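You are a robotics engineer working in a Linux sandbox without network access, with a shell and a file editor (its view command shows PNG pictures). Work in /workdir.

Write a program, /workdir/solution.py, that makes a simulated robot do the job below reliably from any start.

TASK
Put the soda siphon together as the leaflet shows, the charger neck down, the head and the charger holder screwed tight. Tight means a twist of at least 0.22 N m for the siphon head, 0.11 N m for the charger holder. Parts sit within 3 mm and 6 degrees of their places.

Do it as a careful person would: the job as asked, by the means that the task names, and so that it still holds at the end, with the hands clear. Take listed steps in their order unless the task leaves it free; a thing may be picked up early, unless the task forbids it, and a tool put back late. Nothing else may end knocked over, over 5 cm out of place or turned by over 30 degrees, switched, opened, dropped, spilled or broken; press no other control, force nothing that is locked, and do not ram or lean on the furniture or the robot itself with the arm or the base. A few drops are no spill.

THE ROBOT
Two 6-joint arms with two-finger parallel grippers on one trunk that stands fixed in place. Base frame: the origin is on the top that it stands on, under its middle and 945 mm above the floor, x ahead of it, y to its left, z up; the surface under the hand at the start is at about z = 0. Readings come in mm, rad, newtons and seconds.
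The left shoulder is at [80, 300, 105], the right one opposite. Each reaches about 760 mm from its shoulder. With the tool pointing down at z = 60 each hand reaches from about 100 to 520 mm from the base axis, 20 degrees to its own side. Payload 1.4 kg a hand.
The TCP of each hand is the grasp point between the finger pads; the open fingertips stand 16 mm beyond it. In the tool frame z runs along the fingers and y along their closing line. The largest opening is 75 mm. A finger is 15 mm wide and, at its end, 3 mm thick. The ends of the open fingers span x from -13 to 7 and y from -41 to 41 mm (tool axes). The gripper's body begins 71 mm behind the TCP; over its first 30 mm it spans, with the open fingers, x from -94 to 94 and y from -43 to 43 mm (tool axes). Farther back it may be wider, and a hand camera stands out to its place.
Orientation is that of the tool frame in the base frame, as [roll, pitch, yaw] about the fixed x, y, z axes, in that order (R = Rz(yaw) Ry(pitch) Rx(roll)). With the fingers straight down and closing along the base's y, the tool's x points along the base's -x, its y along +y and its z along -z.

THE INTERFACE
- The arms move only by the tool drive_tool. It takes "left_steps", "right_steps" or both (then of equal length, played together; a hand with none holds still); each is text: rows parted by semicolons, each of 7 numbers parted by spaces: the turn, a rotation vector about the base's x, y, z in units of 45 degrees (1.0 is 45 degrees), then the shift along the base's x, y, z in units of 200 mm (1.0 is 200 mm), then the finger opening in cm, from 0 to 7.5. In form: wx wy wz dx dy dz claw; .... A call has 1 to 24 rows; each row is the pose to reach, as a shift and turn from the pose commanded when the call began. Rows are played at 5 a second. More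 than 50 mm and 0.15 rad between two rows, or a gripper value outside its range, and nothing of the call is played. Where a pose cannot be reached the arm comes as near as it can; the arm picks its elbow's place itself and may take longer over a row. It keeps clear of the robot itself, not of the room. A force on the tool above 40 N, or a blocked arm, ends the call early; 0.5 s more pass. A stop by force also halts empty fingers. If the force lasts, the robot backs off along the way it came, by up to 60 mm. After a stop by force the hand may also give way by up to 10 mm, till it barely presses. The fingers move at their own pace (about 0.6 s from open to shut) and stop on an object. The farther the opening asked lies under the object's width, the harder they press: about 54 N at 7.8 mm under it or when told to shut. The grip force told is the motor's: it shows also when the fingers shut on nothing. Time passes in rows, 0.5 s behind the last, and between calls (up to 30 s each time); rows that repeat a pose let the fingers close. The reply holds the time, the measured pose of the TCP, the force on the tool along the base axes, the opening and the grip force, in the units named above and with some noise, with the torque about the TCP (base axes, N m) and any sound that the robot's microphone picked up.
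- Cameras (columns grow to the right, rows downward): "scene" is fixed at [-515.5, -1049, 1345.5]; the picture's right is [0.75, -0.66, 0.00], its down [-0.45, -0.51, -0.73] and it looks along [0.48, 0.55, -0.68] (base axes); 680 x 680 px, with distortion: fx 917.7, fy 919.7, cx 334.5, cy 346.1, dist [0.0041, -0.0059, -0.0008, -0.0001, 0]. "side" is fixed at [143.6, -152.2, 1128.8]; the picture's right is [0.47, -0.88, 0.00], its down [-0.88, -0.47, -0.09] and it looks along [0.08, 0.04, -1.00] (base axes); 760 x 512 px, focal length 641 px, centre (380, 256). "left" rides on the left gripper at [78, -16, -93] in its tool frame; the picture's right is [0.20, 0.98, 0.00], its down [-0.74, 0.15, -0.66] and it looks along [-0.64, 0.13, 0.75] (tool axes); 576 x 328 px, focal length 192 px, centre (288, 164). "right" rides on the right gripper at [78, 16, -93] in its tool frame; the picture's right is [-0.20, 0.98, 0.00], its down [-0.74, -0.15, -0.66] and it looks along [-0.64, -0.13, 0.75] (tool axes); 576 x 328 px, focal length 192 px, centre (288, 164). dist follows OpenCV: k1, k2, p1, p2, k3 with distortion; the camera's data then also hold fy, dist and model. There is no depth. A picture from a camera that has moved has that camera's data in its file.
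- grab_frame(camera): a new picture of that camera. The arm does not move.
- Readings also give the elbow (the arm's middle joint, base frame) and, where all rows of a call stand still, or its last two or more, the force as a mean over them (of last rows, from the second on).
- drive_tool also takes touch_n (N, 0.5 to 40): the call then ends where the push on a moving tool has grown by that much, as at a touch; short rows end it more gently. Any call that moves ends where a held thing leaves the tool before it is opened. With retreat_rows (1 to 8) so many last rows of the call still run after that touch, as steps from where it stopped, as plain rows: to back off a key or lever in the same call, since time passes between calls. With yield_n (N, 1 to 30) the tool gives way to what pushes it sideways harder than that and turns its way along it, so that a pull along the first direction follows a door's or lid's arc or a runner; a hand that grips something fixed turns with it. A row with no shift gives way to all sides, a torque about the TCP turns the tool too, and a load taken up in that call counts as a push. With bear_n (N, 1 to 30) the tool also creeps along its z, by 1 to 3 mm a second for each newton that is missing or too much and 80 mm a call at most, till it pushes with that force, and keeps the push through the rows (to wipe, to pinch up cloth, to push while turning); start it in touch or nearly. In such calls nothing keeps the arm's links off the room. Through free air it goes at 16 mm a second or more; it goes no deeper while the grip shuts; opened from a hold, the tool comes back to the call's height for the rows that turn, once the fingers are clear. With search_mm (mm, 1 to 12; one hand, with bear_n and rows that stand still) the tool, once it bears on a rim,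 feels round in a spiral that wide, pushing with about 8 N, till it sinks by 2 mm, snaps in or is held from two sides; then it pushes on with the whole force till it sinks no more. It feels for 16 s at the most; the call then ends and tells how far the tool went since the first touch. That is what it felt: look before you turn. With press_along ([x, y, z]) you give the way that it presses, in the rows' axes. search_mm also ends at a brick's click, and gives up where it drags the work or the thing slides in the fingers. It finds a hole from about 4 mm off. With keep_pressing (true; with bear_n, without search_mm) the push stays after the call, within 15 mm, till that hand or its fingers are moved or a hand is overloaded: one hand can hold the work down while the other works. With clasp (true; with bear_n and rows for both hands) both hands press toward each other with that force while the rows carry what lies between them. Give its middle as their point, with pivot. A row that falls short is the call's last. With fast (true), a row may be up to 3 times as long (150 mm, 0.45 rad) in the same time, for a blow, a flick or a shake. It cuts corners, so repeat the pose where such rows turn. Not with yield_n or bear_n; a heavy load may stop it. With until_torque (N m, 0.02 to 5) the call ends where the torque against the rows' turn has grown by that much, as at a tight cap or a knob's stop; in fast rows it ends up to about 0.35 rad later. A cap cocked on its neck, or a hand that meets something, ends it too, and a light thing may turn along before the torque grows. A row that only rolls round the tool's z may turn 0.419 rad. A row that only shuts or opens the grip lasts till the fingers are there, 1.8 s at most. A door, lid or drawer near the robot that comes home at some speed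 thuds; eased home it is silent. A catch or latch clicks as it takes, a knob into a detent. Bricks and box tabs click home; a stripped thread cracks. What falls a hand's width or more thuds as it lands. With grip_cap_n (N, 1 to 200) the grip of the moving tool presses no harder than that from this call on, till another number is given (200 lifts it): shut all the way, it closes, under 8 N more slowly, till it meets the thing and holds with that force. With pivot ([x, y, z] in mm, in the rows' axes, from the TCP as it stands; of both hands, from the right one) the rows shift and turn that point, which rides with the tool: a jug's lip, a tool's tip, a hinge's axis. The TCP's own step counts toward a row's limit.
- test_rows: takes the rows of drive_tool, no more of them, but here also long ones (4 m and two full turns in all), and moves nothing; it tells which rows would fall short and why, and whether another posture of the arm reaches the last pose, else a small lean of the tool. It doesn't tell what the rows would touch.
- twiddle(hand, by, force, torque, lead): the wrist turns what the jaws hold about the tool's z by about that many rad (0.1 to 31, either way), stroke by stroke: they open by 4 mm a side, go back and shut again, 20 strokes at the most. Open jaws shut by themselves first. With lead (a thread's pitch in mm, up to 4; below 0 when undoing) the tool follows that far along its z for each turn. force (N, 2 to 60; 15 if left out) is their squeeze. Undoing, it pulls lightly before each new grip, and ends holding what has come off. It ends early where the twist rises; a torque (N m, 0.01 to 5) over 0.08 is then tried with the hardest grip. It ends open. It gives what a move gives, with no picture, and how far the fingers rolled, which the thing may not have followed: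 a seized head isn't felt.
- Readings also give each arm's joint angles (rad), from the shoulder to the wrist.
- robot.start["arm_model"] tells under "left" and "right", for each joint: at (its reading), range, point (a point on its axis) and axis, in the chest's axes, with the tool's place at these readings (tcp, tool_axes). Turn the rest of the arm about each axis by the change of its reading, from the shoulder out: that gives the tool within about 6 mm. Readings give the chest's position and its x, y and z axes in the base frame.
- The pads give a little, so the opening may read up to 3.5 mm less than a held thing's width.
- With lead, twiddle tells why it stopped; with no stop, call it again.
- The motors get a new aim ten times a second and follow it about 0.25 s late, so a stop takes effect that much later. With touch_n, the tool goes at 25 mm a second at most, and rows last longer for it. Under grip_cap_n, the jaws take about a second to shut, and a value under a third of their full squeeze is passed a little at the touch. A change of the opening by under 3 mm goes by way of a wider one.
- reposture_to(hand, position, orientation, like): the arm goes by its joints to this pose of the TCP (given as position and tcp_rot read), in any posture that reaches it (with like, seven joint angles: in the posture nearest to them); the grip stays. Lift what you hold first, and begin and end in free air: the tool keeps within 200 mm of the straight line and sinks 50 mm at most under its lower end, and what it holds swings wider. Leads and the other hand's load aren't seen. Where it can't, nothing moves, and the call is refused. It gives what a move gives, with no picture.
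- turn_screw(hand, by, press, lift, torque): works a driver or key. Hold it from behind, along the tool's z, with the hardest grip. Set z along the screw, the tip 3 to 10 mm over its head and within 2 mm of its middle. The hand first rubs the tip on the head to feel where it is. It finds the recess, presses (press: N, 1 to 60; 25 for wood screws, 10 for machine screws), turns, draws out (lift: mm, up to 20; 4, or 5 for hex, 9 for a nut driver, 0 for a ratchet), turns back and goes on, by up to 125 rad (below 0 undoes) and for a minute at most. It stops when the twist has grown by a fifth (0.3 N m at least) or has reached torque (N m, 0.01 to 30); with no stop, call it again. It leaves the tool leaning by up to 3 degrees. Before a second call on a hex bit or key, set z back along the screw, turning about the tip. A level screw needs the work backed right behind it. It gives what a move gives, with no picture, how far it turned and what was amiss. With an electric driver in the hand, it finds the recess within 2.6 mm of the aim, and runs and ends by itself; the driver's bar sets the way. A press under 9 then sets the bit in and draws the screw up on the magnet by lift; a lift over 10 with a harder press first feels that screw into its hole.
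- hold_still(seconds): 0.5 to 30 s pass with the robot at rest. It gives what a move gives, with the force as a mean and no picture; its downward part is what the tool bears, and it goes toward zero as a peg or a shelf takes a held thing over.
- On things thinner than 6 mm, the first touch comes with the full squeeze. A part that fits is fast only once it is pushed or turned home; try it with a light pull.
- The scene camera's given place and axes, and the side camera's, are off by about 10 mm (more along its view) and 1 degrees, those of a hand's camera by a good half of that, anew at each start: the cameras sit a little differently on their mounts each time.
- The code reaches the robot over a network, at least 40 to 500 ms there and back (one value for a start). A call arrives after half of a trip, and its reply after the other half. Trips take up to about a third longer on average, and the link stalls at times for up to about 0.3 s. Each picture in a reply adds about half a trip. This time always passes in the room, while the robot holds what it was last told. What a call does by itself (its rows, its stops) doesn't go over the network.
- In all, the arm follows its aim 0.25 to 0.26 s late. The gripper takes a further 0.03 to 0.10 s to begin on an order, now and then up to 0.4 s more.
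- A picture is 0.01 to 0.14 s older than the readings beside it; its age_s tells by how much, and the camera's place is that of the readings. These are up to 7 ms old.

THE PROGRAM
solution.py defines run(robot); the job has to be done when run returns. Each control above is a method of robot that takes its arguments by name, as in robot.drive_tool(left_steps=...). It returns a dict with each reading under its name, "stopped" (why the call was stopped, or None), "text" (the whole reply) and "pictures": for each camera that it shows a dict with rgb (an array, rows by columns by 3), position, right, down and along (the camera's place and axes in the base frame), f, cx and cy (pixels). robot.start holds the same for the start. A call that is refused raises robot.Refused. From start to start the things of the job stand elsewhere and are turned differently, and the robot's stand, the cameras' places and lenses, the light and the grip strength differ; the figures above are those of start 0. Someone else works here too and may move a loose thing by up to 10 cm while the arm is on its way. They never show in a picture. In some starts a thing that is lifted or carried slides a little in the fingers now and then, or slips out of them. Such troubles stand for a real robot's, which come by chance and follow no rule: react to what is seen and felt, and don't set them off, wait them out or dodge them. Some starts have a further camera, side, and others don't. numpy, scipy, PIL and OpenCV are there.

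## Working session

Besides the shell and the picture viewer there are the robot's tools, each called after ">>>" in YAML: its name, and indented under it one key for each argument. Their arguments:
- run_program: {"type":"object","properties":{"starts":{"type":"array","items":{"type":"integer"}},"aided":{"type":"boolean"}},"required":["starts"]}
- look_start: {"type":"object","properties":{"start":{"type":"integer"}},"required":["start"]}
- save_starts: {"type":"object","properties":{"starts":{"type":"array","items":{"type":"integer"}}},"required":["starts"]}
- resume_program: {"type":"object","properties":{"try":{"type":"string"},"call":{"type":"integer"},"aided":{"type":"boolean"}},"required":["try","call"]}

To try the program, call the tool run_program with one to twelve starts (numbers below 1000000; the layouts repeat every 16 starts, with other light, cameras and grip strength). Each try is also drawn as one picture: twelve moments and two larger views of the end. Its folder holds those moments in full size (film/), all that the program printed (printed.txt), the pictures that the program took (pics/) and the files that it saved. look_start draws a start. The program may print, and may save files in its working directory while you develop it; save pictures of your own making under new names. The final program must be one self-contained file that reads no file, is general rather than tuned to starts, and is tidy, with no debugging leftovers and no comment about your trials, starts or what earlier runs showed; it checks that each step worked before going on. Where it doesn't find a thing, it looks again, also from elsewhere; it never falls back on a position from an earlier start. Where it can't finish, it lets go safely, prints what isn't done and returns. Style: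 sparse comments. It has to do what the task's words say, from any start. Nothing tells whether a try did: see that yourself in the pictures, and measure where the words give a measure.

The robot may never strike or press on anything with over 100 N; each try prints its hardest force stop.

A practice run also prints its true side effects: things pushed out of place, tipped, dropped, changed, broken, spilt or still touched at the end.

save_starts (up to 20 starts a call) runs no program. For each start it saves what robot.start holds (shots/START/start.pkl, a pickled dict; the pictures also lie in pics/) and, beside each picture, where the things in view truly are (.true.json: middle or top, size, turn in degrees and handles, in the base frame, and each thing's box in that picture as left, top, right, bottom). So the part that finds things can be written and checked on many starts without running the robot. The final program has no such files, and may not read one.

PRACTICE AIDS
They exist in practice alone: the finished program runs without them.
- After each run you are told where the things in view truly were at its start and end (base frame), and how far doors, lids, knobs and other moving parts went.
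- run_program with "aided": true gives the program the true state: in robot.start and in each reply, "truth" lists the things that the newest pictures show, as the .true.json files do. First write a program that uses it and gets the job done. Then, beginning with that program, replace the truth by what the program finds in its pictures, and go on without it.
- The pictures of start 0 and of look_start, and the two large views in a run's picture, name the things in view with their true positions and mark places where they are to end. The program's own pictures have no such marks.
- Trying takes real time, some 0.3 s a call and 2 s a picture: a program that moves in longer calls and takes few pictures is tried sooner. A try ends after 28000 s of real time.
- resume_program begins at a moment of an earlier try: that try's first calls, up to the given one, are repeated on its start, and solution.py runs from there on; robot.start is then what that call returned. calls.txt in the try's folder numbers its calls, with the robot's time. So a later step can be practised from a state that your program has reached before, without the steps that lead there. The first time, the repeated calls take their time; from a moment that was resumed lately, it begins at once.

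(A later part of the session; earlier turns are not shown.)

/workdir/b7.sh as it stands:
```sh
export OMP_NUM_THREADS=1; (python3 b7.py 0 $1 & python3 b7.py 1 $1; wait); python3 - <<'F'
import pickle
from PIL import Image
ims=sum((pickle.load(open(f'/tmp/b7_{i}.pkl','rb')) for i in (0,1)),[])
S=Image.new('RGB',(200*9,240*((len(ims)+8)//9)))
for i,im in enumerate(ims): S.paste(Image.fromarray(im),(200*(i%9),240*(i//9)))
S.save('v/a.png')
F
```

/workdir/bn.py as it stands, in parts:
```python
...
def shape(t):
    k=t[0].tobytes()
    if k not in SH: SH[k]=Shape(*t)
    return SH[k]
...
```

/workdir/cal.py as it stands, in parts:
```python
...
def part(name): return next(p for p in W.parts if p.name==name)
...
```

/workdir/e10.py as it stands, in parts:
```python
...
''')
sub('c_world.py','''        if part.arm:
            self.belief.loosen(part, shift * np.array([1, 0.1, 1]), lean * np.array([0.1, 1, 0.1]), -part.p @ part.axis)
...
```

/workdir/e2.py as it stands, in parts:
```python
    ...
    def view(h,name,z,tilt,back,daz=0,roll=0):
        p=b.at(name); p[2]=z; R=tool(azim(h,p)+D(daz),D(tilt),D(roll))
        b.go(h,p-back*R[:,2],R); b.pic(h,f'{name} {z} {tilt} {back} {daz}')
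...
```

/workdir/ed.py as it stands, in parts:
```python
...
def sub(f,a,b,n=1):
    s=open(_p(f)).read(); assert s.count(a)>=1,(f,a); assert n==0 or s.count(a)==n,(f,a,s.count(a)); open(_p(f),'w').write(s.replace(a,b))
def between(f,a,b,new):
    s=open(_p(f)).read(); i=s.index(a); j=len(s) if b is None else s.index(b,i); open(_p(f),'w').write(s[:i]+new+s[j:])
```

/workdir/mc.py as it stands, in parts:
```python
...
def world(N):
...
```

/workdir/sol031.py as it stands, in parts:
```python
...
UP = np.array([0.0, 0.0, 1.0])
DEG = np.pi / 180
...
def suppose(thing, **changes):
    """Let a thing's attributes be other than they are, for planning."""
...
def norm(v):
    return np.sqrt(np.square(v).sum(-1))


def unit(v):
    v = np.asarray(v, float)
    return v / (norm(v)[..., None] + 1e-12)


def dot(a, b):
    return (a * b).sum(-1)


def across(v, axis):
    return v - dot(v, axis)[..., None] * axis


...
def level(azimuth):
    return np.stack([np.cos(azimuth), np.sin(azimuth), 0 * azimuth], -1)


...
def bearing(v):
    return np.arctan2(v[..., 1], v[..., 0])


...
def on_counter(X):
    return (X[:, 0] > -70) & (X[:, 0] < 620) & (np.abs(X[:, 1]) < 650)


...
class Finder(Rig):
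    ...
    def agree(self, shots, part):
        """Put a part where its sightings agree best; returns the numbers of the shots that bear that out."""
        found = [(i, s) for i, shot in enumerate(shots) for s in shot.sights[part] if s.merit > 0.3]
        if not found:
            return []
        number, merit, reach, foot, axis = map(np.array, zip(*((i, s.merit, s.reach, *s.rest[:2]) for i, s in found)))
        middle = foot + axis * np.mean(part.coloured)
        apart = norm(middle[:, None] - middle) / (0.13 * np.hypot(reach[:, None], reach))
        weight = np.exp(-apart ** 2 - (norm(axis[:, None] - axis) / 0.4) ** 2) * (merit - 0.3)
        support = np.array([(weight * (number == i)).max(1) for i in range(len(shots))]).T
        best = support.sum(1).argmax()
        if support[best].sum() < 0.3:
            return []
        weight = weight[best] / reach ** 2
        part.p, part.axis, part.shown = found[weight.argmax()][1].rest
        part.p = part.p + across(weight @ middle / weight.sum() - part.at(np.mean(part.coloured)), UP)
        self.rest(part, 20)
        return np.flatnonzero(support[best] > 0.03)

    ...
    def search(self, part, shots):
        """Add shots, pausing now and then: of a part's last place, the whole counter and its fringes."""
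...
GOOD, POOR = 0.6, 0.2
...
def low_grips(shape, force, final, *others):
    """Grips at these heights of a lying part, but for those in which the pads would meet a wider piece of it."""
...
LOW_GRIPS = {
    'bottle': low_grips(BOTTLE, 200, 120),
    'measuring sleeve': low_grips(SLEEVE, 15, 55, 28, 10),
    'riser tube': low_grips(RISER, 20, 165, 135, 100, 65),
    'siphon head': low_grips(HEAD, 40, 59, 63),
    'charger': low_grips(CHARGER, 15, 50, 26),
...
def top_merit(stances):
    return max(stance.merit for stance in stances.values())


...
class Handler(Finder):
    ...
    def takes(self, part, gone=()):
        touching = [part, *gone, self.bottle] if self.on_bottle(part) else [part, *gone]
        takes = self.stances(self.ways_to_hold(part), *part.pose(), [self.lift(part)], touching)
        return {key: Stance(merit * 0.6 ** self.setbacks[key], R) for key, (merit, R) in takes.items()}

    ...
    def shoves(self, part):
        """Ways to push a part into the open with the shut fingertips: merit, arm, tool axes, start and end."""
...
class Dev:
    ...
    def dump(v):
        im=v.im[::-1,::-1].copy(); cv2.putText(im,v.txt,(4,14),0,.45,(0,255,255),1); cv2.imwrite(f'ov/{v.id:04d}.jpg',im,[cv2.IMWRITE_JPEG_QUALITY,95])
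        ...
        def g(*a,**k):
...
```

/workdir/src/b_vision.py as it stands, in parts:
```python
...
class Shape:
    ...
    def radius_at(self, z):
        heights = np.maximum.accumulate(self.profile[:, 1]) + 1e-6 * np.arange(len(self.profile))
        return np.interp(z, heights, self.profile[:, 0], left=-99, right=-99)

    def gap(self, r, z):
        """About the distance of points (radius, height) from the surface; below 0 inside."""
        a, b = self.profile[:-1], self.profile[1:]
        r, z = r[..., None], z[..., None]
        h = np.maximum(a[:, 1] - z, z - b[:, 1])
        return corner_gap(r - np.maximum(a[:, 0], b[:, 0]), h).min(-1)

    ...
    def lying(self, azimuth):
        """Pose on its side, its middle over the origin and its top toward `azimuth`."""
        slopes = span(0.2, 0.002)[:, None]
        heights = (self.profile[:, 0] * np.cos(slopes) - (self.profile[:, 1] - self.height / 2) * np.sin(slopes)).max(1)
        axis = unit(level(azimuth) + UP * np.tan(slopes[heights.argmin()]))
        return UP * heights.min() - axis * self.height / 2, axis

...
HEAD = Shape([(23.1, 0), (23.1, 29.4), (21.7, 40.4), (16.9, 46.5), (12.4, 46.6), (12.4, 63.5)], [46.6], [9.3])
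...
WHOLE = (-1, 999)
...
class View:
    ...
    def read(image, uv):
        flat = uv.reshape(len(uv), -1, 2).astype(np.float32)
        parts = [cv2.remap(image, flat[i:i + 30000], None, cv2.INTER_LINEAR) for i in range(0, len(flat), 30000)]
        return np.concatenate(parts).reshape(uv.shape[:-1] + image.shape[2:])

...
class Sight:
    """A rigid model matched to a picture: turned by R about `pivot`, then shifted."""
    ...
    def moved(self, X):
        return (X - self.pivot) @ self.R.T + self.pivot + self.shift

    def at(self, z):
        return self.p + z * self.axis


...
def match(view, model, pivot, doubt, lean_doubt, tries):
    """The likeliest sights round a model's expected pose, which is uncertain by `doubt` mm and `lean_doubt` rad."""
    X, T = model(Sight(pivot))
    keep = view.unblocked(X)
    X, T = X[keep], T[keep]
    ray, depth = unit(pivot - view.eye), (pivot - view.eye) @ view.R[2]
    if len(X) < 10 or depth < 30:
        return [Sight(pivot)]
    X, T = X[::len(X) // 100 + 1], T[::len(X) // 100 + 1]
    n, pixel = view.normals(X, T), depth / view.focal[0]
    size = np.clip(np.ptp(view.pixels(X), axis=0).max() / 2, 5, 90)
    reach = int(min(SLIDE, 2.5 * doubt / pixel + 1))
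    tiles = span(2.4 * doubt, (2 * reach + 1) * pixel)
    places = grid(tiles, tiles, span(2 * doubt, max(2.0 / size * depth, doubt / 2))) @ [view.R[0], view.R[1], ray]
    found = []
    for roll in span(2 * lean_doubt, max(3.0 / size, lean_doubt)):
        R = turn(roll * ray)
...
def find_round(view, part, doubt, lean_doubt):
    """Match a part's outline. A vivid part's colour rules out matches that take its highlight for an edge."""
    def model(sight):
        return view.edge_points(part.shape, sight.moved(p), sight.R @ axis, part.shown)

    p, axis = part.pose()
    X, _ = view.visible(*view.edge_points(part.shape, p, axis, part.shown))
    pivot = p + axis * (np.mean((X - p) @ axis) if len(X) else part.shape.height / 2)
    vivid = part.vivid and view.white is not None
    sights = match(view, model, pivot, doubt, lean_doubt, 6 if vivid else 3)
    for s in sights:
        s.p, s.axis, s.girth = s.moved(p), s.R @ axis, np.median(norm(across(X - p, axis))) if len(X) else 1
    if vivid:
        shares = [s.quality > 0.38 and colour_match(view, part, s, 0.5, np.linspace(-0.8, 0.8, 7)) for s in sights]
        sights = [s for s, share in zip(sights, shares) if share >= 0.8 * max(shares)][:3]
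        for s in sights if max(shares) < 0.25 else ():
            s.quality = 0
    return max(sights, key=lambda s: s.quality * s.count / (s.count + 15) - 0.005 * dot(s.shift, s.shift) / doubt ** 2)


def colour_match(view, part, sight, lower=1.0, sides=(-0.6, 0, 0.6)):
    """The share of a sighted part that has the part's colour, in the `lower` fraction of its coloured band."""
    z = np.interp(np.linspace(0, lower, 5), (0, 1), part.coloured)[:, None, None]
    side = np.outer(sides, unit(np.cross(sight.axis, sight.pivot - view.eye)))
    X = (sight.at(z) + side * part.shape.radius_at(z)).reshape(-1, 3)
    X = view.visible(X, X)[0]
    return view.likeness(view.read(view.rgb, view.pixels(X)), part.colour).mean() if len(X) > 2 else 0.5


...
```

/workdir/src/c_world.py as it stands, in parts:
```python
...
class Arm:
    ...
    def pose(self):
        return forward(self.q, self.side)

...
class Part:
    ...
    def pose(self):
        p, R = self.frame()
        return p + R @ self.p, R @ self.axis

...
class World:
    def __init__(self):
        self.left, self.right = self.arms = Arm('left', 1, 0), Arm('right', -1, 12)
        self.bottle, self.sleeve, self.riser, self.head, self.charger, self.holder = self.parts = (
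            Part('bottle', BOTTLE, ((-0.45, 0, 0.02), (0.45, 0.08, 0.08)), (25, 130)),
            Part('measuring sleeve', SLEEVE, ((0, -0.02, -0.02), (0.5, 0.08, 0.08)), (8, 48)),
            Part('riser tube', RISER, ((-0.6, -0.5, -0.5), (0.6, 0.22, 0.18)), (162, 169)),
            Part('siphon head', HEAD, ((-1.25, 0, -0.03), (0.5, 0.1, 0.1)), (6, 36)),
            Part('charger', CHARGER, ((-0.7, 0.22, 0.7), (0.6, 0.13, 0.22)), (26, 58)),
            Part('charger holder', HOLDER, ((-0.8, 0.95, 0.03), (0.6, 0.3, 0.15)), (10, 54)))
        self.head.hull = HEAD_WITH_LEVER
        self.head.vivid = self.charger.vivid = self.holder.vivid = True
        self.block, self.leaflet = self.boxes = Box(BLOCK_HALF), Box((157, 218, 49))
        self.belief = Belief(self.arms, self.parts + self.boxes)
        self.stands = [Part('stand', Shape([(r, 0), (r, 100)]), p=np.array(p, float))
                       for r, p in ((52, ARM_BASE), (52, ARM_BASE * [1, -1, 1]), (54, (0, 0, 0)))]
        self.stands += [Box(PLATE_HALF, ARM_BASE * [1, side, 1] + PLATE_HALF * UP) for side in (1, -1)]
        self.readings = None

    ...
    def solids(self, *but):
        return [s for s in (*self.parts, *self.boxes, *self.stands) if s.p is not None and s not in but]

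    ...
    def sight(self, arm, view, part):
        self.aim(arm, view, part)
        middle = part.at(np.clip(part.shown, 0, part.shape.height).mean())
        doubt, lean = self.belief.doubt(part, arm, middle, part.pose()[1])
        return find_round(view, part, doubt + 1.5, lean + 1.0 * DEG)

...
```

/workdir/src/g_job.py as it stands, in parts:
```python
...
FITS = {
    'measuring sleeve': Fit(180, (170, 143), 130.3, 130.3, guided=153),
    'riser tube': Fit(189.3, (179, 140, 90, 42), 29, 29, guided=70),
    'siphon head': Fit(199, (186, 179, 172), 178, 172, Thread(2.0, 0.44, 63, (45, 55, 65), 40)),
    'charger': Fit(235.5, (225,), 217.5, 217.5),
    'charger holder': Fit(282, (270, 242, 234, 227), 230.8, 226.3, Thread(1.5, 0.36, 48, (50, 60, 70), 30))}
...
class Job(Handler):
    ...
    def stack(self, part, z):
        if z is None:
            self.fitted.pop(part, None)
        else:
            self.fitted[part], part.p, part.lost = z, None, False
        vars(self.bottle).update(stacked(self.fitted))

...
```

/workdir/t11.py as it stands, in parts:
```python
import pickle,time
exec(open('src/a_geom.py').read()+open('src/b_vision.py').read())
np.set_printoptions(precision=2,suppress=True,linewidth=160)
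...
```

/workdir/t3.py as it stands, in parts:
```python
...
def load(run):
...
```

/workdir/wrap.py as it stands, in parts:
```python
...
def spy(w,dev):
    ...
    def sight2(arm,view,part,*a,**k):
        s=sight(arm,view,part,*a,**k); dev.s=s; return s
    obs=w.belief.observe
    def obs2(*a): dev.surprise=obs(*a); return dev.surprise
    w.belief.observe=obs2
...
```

View /workdir/v/a.png

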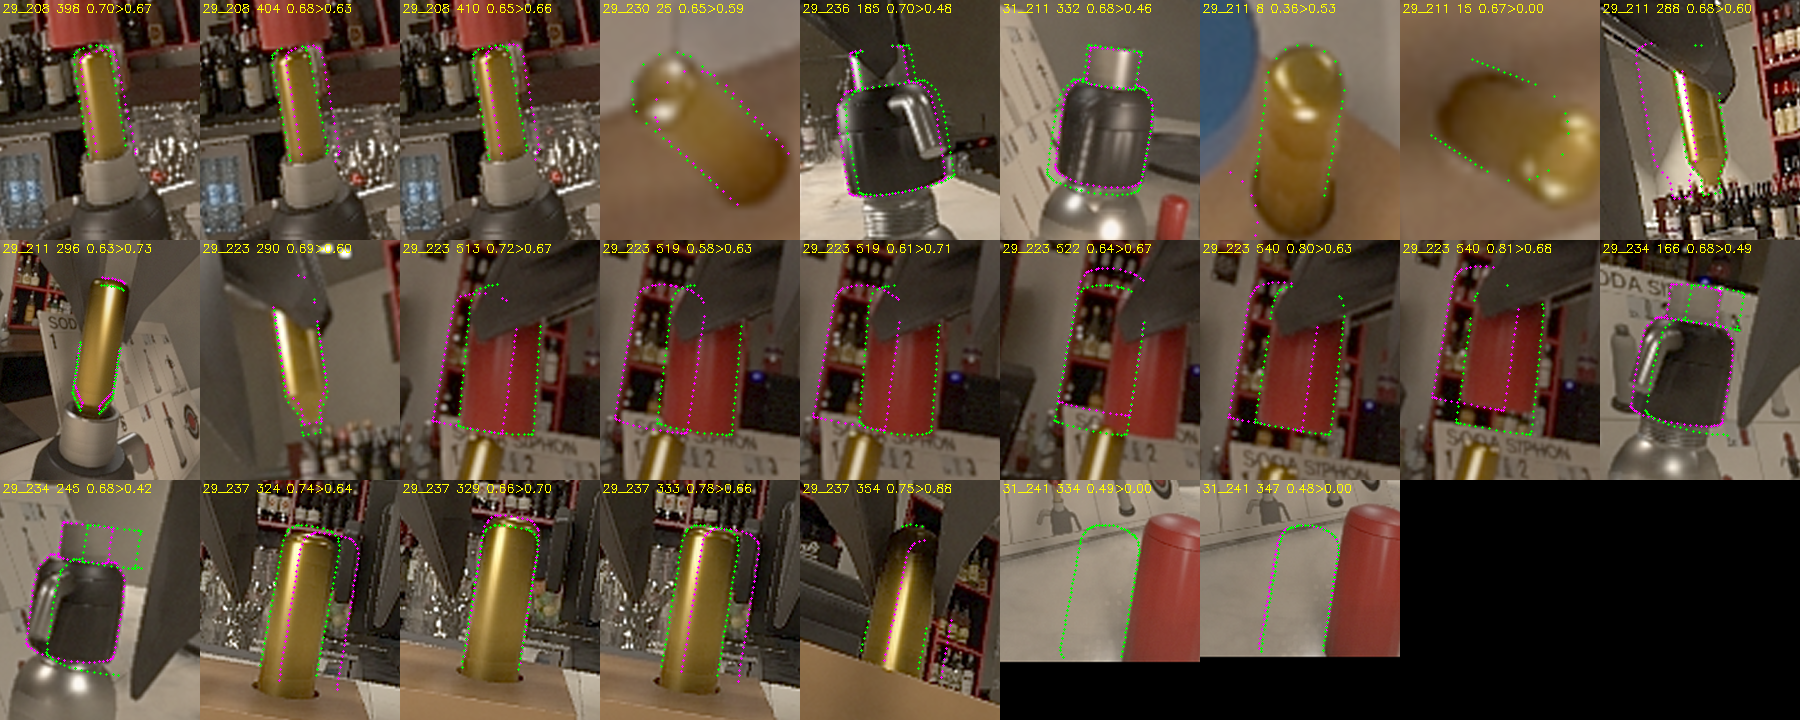

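```bash
cd /workdir; python3 - <<'E'
exec(open('ed.py').read())
f='b_vision.py'
between(f,'''    vivid = part.vivid and''','''def colour_match''','''    sights = match(view, model, pivot, doubt, lean_doubt, 6 if part.vivid else 3)
    for s in sights:
        s.p, s.axis, s.girth = s.moved(p), s.R @ axis, np.median(norm(across(X - p, axis))) if len(X) else 1
        s.merit = s.quality * s.count / (s.count + 15) - 0.005 * dot(s.shift, s.shift) / doubt ** 2
    if part.vivid and view.white is not None:
        shares = [s.quality > 0.38 and colour_match(view, part, s, 0.5, np.linspace(-0.8, 0.8, 7)) for s in sights]
        sights = [s for s, share in zip(sights, shares) if share > max(0.8 * max(shares), 0.25)]
    return max(sights[:3], key=lambda s: s.merit, default=Sight(pivot))


''')
sub(f,"        return [Sight(pivot)]\n","        return []\n")
sub('c_world.py','self.head.vivid = self.charger','self.charger')
s=open('wrap.py').read().replace("s=sight(arm,view,part,*a,**k); dev.s=s; return s","s=sight(arm,view,part,*a,**k); dev.s=s\n        if s.p is None: s.p,s.axis=part.pose()\n        return s"); open('wrap.py','w').write(s)
s=open('b7.py').read().replace("n+=1\n","n+=1\n            if s.p is None: s.p,s.axis=c['res'][:2]\n"); open('b7.py','w').write(s)
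E
sed -n '/^def find_round/,/^def scan/p' src/b_vision.py; bash b7.sh head,holder,charger; cat mc.py
```

```text
def find_round(view, part, doubt, lean_doubt):
    """Match a part's outline. A vivid part's colour rules out matches that take its highlight for an edge."""
    def model(sight):
        return view.edge_points(part.shape, sight.moved(p), sight.R @ axis, part.shown)

    p, axis = part.pose()
    X, _ = view.visible(*view.edge_points(part.shape, p, axis, part.shown))
    pivot = p + axis * (np.mean((X - p) @ axis) if len(X) else part.shape.height / 2)
    sights = match(view, model, pivot, doubt, lean_doubt, 6 if part.vivid else 3)
    for s in sights:
        s.p, s.axis, s.girth = s.moved(p), s.R @ axis, np.median(norm(across(X - p, axis))) if len(X) else 1
        s.merit = s.quality * s.count / (s.count + 15) - 0.005 * dot(s.shift, s.shift) / doubt ** 2
    if part.vivid and view.white is not None:
        shares = [s.quality > 0.38 and colour_match(view, part, s, 0.5, np.linspace(-0.8, 0.8, 7)) for s in sights]
        sights = [s for s, share in zip(sights, shares) if share > max(0.8 * max(shares), 0.25)]
    return max(sights[:3], key=lambda s: s.merit, default=Sight(pivot))


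def colour_match(view, part, sight, lower=1.0, sides=(-0.6, 0, 0.6)):
    """The share of a sighted part that has the part's colour, in the `lower` fraction of its coloured band."""
    z = np.interp(np.linspace(0, lower, 5), (0, 1), part.coloured)[:, None, None]
    side = np.outer(sides, unit(np.cross(sight.axis, sight.pivot - view.eye)))
    X = (sight.at(z) + side * part.shape.radius_at(z)).reshape(-1, 3)
    X = view.visible(X, X)[0]
    return view.likeness(view.read(view.rgb, view.pixels(X)), part.colour).mean() if len(X) > 2 else 0.5


def scan(view, part, rests, within, tries=4):
1158 4
1391 17
# how often can a dropped part be taken?  mc.py N [code]
import pickle,glob,sys,json,time
exec(''.join(open(f).read() for f in sorted(glob.glob('/workdir/src/[a-z]_*.py'))))
np.set_printoptions(precision=1,suppress=True,linewidth=220)
NM={'siphon bottle':'bottle','measuring sleeve':'sleeve','riser tube':'riser','gas charger':'charger','siphon head':'head','charger holder':'holder'}
def world(N):
    st=pickle.load(open(f'/workdir/shots/{N}/start.pkl','rb')); T={}
    for f in glob.glob(f'/workdir/shots/{N}/pics/000_*.true.json'):
        for t in json.load(open(f))['things']: T[NM.get(t['name'],t['name'])]=t
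    class R: start=st
    w=Job(R)
    for k in NM.values(): getattr(w,k).p=np.r_[T[k]['centre'][:2],round(T[k]['foot_top_z'][0])].astype(float)
    w.riser.shown,w.charger.shown=(47,999),(17,999)
    w.block.p=np.array(T['parts block']['centre'],float); w.block.R=turn(UP*T['parts block']['yaw']*DEG)
    x,y=T['leaflet']['centre'][:2]; yaw=(T['leaflet']['yaw']+90)*DEG; board=BOARD@turn(yaw*UP).T+[x,y,0]
    w.leaflet.R=turn(yaw*UP)@basis(unit(BOARD[3]-BOARD[0]),[0,-1,0]); w.leaflet.p=board.mean(0)+37*w.leaflet.R[:,2]
    for a in w.arms: a.read=w.parked(a)
    return w
def cases(n,seed=0):
    rng=np.random.default_rng(seed)
    for i in range(n):
        N=[2,3,4,6,7,8,9,10,15,2][i//5%10]; w=world(N); k=i%5; part=w.parts[1+k]
        for p in w.parts[1:1+k]: w.stack(p,FITS[p.name].home); w.to_do.pop(0)
        t=rng.uniform(0,1); m=across(part.p*(1-t)+w.bottle.p*t+rng.normal(size=3)*55,UP); az=rng.uniform(0,2*np.pi); d=level(rng.uniform(0,2*np.pi)); part.shown=WHOLE
        foot,part.axis=part.shape.lying(az)
        for s in range(300):
            part.p=foot+m+d*s*2; zs=np.linspace(2,part.shape.height-2,12); X=part.p+zs[:,None]*part.axis
            G=[(o.gap(X)-part.shape.radius_at(zs)).min() for o in w.solids(part)]
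            if min(G)>0: break
        o=w.solids(part)[np.argmin(G)]; yield i,N,w,part,getattr(o,'name','block' if o is w.block else 'leaflet'),min(G)
if __name__=='__main__':
    C=Counter()
    for i,N,w,part,near,g in cases(int(sys.argv[1])):
        takes=w.takes(part); best=max(t.merit for t in takes.values()); C[part.name,'ok' if best>.3 else 'tight' if best>0 else 'no']+=1
        if best<=0: print(i,N,part.name,part.at(part.shape.height/2),part.axis,near,'%.0f'%g,'bottle %.0f'%norm((part.at(part.shape.height/2)-w.bottle.p)[:2]))
    print(sorted(C.items()))
```

```bash
cd /workdir; cat > k1.py <<'E'
from mc import *
w=world(6)
for p in w.parts[1:3]: w.stack(p,FITS[p.name].home); w.to_do.pop(0)
part=w.head
for mid in ([123.,-285,0],[112.,-286,0]):
    foot,part.axis=part.shape.lying(154*DEG); part.p=foot+mid; print(part.p,part.axis)
    for zs in ((59,63),(59,10),(59,16),(59,22)):
        LOW_GRIPS['siphon head']=low_grips(HEAD,40,*zs)
        T=w.takes(part); print(zs,len(LOW_GRIPS['siphon head']),[(a.name,round(g.z),round(np.arctan2(-g.axis[0],-g.axis[2])/DEG),round(s.merit,2)) for (a,g),s in T.items() if s.merit>-0.9])
    print(len(list(w.shoves(part))))
    with suppose(part,hull=HEAD): print('no lever',len(list(w.shoves(part))))
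E
OMP_NUM_THREADS=1 python3 k1.py; python3 - <<'E'
import glob,re
for f in sorted(glob.glob('runs/0*/dev.txt')):
    if int(f[5:8])<14: continue
    cur=None; out=[]
    for l in open(f):
        m=re.search(r'\[(\d+) .*TROUBLE \w+ the (\w+ )?(\w+) slipped out',l)
        if m: cur={'tube':'riser'}.get(m[3],m[3]); n=m[1]
        m=cur and re.search(r'see . '+cur+r' .* true (\[.*?\]) (\d+)',l)
        if m: out.append(f'{cur[:3]}{m[1].replace(".0","")}{m[2]}'); cur=None
    if out: print(f[5:8]+'_'+f[14:-8],*out,end=' | ')
E
```

```text
[ 151.3 -298.8   26.6] [-0.9  0.4 -0.1]
(59, 63) 8 []
(59, 10) 12 [('right', 10, -90, np.float64(-0.59)), ('right', 10, -104, np.float64(-0.56)), ('right', 10, -118, np.float64(-0.5))]
(59, 16) 12 [('right', 16, -90, np.float64(-0.8)), ('right', 16, -104, np.float64(-0.56)), ('right', 16, -118, np.float64(-0.53))]
(59, 22) 12 [('right', 22, -104, np.float64(-0.56)), ('right', 22, -118, np.float64(-0.54))]
0
no lever 0
[ 140.3 -299.8   26.6] [-0.9  0.4 -0.1]
(59, 63) 8 []
(59, 10) 12 [('right', 10, -90, np.float64(-0.82)), ('right', 10, -104, np.float64(-0.75)), ('right', 10, -118, np.float64(-0.73))]
(59, 16) 12 [('right', 16, -104, np.float64(-0.75)), ('right', 16, -118, np.float64(-0.73))]
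(59, 22) 12 [('right', 22, -118, np.float64(-0.73))]
0
no lever 0
015_183 hea[319, -469, 22]97 | 015_187 bot[260, 212, 90]0 sle[365, 305, 13]84 | 016_192 sle[183, 17, 30]0 ris[219, -66, 46]113 | 016_193 sle[353, 52, 13]84 ris[290, 21, 9]86 hea[-4, 87, 22]97 cha[275, 117, 9]90 hol[293, -161, 17]90 | 016_199 sle[351, -30, 30]0 ris[288, -57, 9]86 hea[282, -446, 22]97 | 016_202 sle[239, 143, 14]84 ris[242, 18, 9]86 hea[255, -224, 22]97 | 016_204 sle[238, 354, 14]84 ris[280, 237, 9]86 cha[332, 195, 251]24 hol[248, 132, 17]90 | 016_205 bot[135, 166, 90]0 sle[262, 62, 14]84 ris[368, 33, 9]86 hea[-38, -343, 22]97 | 016_206 sle[185, 162, 30]0 ris[285, 75, 9]86 hea[471, -630, 22]97 | 016_207 sle[240, -200, 13]84 | 018_208 sle[146, -11, 13]84 sle[166, 153, 14]84 sle[180, 91, 13]84 hea[411, -80, 22]97 | 018_211 sle[100, 51, 13]84 hea[415, 43, 22]97 cha[340, 71, 9]90 cha[203, 81, 9]90 | 018_213 ris[200, 27, 9]86 cha[99, 349, 9]90 | 018_214 hea[124, -170, 32]0 | 018_216 sle[317, 259, 14]84 ris[363, 70, 9]86 hea[319, -253, 22]96 | 019_219 bot[251, 217, 90]0 hea[172, -165, 32]0 | 019_223 hea[185, -185, 32]0 | 029_208 hol[146, -60, 33]0 | 029_219 bot[269, 198, 90]0 | 029_223 hol[320, -5, 17]90 hol[316, -152, 17]90 hol[-3, -80, 17]90 | 029_230 sle[329, -148, 14]84 | 029_234 cha[112, -83, 9]90 | 031_219 hea[337, -172, 22]97 | 031_223 sle[514, 28, 14]84 | 031_246 hea[123, -285, 22]112 | 
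```

```bash
cd /workdir; cat > k2.py <<'E'
from mc import *
import copy
WS={}
def drops(n,seed=0):
    rng=np.random.default_rng(seed)
    for i in range(n):
        N=[2,3,4,6,7,8,9,10,15][i//5%9]; w=world(N); k=i%5; part=w.parts[1+k]
        for p in w.parts[1:1+k]: w.stack(p,FITS[p.name].home); w.to_do.pop(0)
        t=rng.uniform(0,1); m=across(part.p*(1-t)+w.bottle.p*t+rng.normal(size=3)*25,UP); a=rng.uniform(0,2*np.pi); d=level(a); part.shown=WHOLE
        az=a+np.pi/2*rng.choice([-1,1])+rng.normal()*(1.2 if part is w.head else .5)
        foot,part.axis=part.shape.lying(az); far=rng.exponential([70,50,150,90,100][k]); zs=np.linspace(2,part.shape.height-2,12)
        obs=w.solids(part,w.leaflet); free=None; hit=None
        for s in np.arange(0,600,2.):
            X=foot+m+d*s+zs[:,None]*part.axis
            G=[(o.gap(X)-part.shape.radius_at(zs)).min()+(14 if any(o is b for b in w.stands[:2]) else 0) for o in obs]
            G.append((w.leaflet.gap(X)-part.shape.radius_at(zs)).min()+10)
            if min(G)>0:
                free=s
                if s>far: break
            elif free is not None: hit=(obs+[w.leaflet])[np.argmin(G)]; break
        if free is None: continue
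        part.p=foot+m+d*free
        if not on_counter(part.p[None])[0] or part.p[0]>600: continue
        yield i,N,w,part,'-' if hit is None else getattr(hit,'name','block' if hit is w.block else 'leaflet' if hit is w.leaflet else 'plate')
if __name__=='__main__':
    out=[]; tot=Counter()
    for i,N,w,part,near in drops(int(sys.argv[1]),int(sys.argv[2])):
        tot[part.name]+=1; best=top_merit(w.takes(part))
        if best<=POOR: out.append((N,w.parts.index(part),part.p,part.axis,near,best))
    pickle.dump((out,tot),open(f'k2_{sys.argv[2]}.pkl','wb')); print(tot,Counter((o[1],o[4]) for o in out))
E
cat > k3.py <<'E'
from mc import *
def case(o):
    N,k,p,axis,near,best=o; w=world(N); part=w.parts[k]
    for q in w.parts[1:k]: w.stack(q,FITS[q.name].home); w.to_do.pop(0)
    part.p,part.axis,part.shown=p,axis,WHOLE; w.bottle.p=np.array([-900.,0,0]); return w,part
def solve(w,part,log):
    for k in range(5):
        m=top_merit(w.takes(part))
        if m>POOR: return True
        if k==4: break
        b=max(w.shoves(part),key=lambda s:s[0],default=None)
        if b is None: break
        _,arm,R,s,e=b; a=unit(across(e-s,UP)); mid=part.at(part.shape.height/2); tip=e+16*R[:,2]
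        ext=max((-(part.p+z*part.axis-mid)@a+part.shape.radius_at(z)*norm(across(a,part.axis))) for z in (1,part.shape.height-1))
        mv=max((tip-mid)@a+ext,0); part.p=part.p+a*mv; log.append(f'{arm.name[0]}{bearing(a)/DEG:.0f}:{mv:.0f}')
    return m>0
if __name__=='__main__':
    out,tot=pickle.load(open(f'k2_{sys.argv[1]}.pkl','rb')); bad=Counter(); t=time.time(); F=[]
    for o in out:
        w,part=case(o); log=[]; mid=part.at(part.shape.height/2)
        if not solve(w,part,log): bad[o[4]]+=1; F.append(o); print(o[0],part.name[-6:],mid[:2],'az%.0f'%(bearing(o[3])/DEG),o[4],*log,end=' | ')
    print('\n',sum(tot.values()),len(out),bad,sum(bad.values()),'%.0fs'%(time.time()-t))
E
export OMP_NUM_THREADS=1; time (python3 k2.py 700 0 & python3 k2.py 700 1; wait); (python3 k3.py 0 >/tmp/o0 & python3 k3.py 1 >/tmp/o1; wait); cat /tmp/o0 /tmp/o1
```

```text
Counter({'measuring sleeve': 140, 'charger': 140, 'riser tube': 139, 'siphon head': 139, 'charger holder': 137}) Counter({(4, '-'): 46, (3, '-'): 31, (5, '-'): 24, (1, '-'): 21, (2, '-'): 14, (4, 'block'): 14, (4, 'bottle'): 10, (5, 'leaflet'): 10, (3, 'bottle'): 9, (3, 'leaflet'): 9, (5, 'bottle'): 9, (3, 'stand'): 5, (1, 'block'): 4, (1, 'bottle'): 3, (4, 'leaflet'): 3, (1, 'leaflet'): 3, (3, 'block'): 3, (5, 'block'): 2, (3, 'plate'): 2, (1, 'siphon head'): 2, (2, 'bottle'): 2, (3, 'charger holder'): 1, (2, 'block'): 1, (5, 'plate'): 1, (1, 'stand'): 1})
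Counter({'riser tube': 140, 'charger holder': 140, 'measuring sleeve': 138, 'siphon head': 138, 'charger': 138}) Counter({(4, '-'): 46, (5, '-'): 29, (3, '-'): 27, (4, 'bottle'): 16, (1, '-'): 15, (2, '-'): 12, (5, 'bottle'): 10, (4, 'block'): 8, (3, 'leaflet'): 8, (3, 'charger holder'): 7, (3, 'bottle'): 5, (5, 'leaflet'): 5, (4, 'stand'): 4, (5, 'plate'): 4, (1, 'block'): 3, (3, 'plate'): 3, (3, 'stand'): 3, (2, 'block'): 2, (1, 'bottle'): 2, (1, 'plate'): 2, (4, 'leaflet'): 2, (1, 'leaflet'): 1, (4, 'plate'): 1, (3, 'block'): 1, (5, 'stand'): 1, (5, 'block'): 1, (2, 'bottle'): 1, (1, 'siphon head'): 1})
15 sleeve [463.8 -97. ] az52 leaflet | 7 r tube [359.9 172.1] az-66 - | 7 n head [ 598.  -134.9] az-58 - | 8 sleeve [285.7 215.9] az-49 - | 15 holder [591.3  -0.8] az93 - l-113:77 | 15 sleeve [ 211.8 -161.1] az155 siphon head | 10 sleeve [ 478.6 -164.1] az-19 - | 3 n head [551.1 -70.9] az-156 - | 10 harger [161.9 256.5] az3 - | 6 r tube [141.1  95.6] az110 - | 2 n head [513.3 -38.2] az-47 - r45:67 l45:67 l-113:79 r-45:78 | 3 harger [ 453.  -101.4] az-147 leaflet | 7 r tube [439.8 195.2] az-62 - | 3 holder [ 114.6 -250.9] az90 plate | 15 harger [286.6 156.5] az-87 - | 3 harger [314.5 129.9] az110 - | 
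 695 230 Counter({'-': 12, 'leaflet': 2, 'siphon head': 1, 'plate': 1}) 16 27s
8 sleeve [152.3 307.4] az146 - | 4 r tube [608.9 158.4] az69 - l-90:129 | 7 r tube [ 607.5 -401.8] az24 - | 4 n head [396.5 102.9] az62 block | 10 sleeve [ 86.6 149.7] az76 - | 6 harger [129.2 128.9] az-97 - | 7 n head [ 440.8 -211.1] az85 leaflet r90:79 r90:79 | 9 n head [ 135.7 -271.7] az-157 plate | 3 n head [119.3 225.4] az99 plate | 6 r tube [132.3 108.9] az110 - | 6 harger [140.9 246.1] az148 - | 7 r tube [ 587.2 -388.1] az46 - | 8 sleeve [119.2 269.4] az68 plate | 8 n head [ 139.1 -310.8] az166 stand | 2 harger [256.4 130.7] az-71 - | 2 holder [ 115.7 -320.7] az85 plate | 6 n head [ 294.5 -189.2] az-169 charger holder | 4 n head [410.9  -5.3] az97 leaflet r90:79 | 6 holder [ 125.6 -309.2] az-65 plate | 3 harger [535.5 -60.7] az-6 - | 8 sleeve [174.9 198.8] az117 - | 7 sleeve [ 123.9 -255.2] az-54 plate | 
 694 220 Counter({'-': 11, 'plate': 6, 'leaflet': 2, 'block': 1, 'stand': 1, 'charger holder': 1}) 22 23s
real	0m44.704s
user	1m25.702s
sys	0m0.700s
```

```bash
cd /workdir && ls && wc -l src/*.py && cat mk.sh && diff -r src src_030
```

```text
a1.py
a2.py
a3.py
a4.py
a5.py
b1.pkl
b1.py
b2.py
b3.py
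b4.py
b4_0.pkl
b4_1.pkl
b5.py
b6.py
b7.py
b7.sh
b8.py
b9.py
b9_0.pkl
b9_1.pkl
ba.pkl
bench
bn.py
c1.py
c2.py
c3.py
c4.py
c5.py
c6.py
cal.py
crop.py
dev.py
e1.py
e10.py
e2.py
e3.py
e9.py
ed.py
fake.py
fb.py
fb.txt
final_020.py
final_030.py
fing.pkl
gt.py
harvest.py
k1.py
k2.py
k2_0.pkl
k2_1.pkl
k3.py
kin.py
ld.py
lead.py
lg.sh
lib0.py
mc.py
mc2.py
mc3.py
mk.sh
mock.py
nm.sh
ovm.py
ovs.py
p1.py
pics
probe.py
pv.py
rows.pkl
rp.py
rp2.py
rt.py
runs
s1.py
s2.py
s3.py
s4.py
s5.py
s6.py
s7.py
sheet.py
shots
show.py
snap.py
sol016.py
sol018.py
sol019.py
sol029.py
sol031.py
solution.py
src
src_016
src_018
src_020
src_030
start0
sv.py
t1.py
t10.py
t11.py
t2.py
t3.py
t4.py
t5.py
t6.py
t7.py
t8.py
t9.py
tr.py
tw.py
tw2.py
u1.py
u2.py
u3.py
v
vis0.py
wrap.py
x0.py
x1.py
x2.py
x3.py
x4.py
x5.py
x6.py
x7.py
x7n.py
x8.py
  208 src/a_geom.py
  380 src/b_vision.py
  294 src/c_world.py
  250 src/d_motion.py
  188 src/e_search.py
  357 src/f_handle.py
  407 src/g_job.py
 2084 total
#!/bin/bash
cd /workdir; cat src/[a-z]_*.py wrap.py "$@" > solution.py
diff -r src/b_vision.py src_030/b_vision.py
259,260c259,260
< def match(view, model, pivot, doubt, lean_doubt, tries):
<     """The likeliest sights round a model's expected pose, which is uncertain by `doubt` mm and `lean_doubt` rad."""
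---
> def match(view, model, pivot, doubt, lean_doubt, tries=3):
>     """Search round a model's expected pose, which is uncertain by `doubt` mm and `lean_doubt` rad."""
266c266
<         return []
---
>         return Sight(pivot)
289c289
<     return sights
---
>     return max(sights, key=lambda s: s.quality * s.count / (s.count + 15) - 0.005 * dot(s.shift, s.shift) / doubt ** 2)
292,293c292
< def find_round(view, part, doubt, lean_doubt):
<     """Match a part's outline. A vivid part's colour rules out matches that take its highlight for an edge."""
---
> def find_round(view, shape, p, axis, doubt, lean_doubt, heights=WHOLE):
295c294
<         return view.edge_points(part.shape, sight.moved(p), sight.R @ axis, part.shown)
---
>         return view.edge_points(shape, sight.moved(p), sight.R @ axis, heights)
297,307c296,301
<     p, axis = part.pose()
<     X, _ = view.visible(*view.edge_points(part.shape, p, axis, part.shown))
<     pivot = p + axis * (np.mean((X - p) @ axis) if len(X) else part.shape.height / 2)
<     sights = match(view, model, pivot, doubt, lean_doubt, 6 if part.vivid else 3)
<     for s in sights:
<         s.p, s.axis, s.girth = s.moved(p), s.R @ axis, np.median(norm(across(X - p, axis))) if len(X) else 1
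<         s.merit = s.quality * s.count / (s.count + 15) - 0.005 * dot(s.shift, s.shift) / doubt ** 2
<     if part.vivid and view.white is not None:
<         shares = [s.quality > 0.38 and colour_match(view, part, s, 0.5, np.linspace(-0.8, 0.8, 7)) for s in sights]
<         sights = [s for s, share in zip(sights, shares) if share > max(0.8 * max(shares), 0.25)]
<     return max(sights[:3], key=lambda s: s.merit, default=Sight(pivot))
---
>     X, _ = view.visible(*view.edge_points(shape, p, axis, heights))
>     pivot = p + axis * (np.mean((X - p) @ axis) if len(X) else shape.height / 2)
>     sight = match(view, model, pivot, doubt, lean_doubt)
>     sight.p, sight.axis = sight.moved(p), sight.R @ axis
>     sight.girth = np.median(norm(across(X - p, axis))) if len(X) else 1
>     return sight
310,313c304,307
< def colour_match(view, part, sight, lower=1.0, sides=(-0.6, 0, 0.6)):
<     """The share of a sighted part that has the part's colour, in the `lower` fraction of its coloured band."""
<     z = np.interp(np.linspace(0, lower, 5), (0, 1), part.coloured)[:, None, None]
<     side = np.outer(sides, unit(np.cross(sight.axis, sight.pivot - view.eye)))
---
> def colour_match(view, part, sight):
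>     """The share of a sighted part that has the part's colour."""
>     z = np.linspace(*part.coloured, 5)[:, None, None]
>     side = unit(np.cross(sight.axis, sight.pivot - view.eye)) * np.array([[-0.6], [0], [0.6]])
diff -r src/c_world.py src_030/c_world.py
75c75
<         self.lost = self.vivid = False
---
>         self.lost = False
215d214
<         self.charger.vivid = self.holder.vivid = True
265,267c264,266
<         middle = part.at(np.clip(part.shown, 0, part.shape.height).mean())
<         doubt, lean = self.belief.doubt(part, arm, middle, part.pose()[1])
<         return find_round(view, part, doubt + 1.5, lean + 1.0 * DEG)
---
>         p, axis = part.pose()
>         doubt, lean = self.belief.doubt(part, arm, part.at(np.clip(part.shown, 0, part.shape.height).mean()), axis)
>         return find_round(view, part.shape, p, axis, doubt + 1.5, lean + 1.0 * DEG, part.shown)
diff -r src/g_job.py src_030/g_job.py
394c394
<             if met.total() >= 20 or max(met.values(), default=0) >= 8:
---
>             if met.total() >= 16 or max(met.values(), default=0) >= 6:
```

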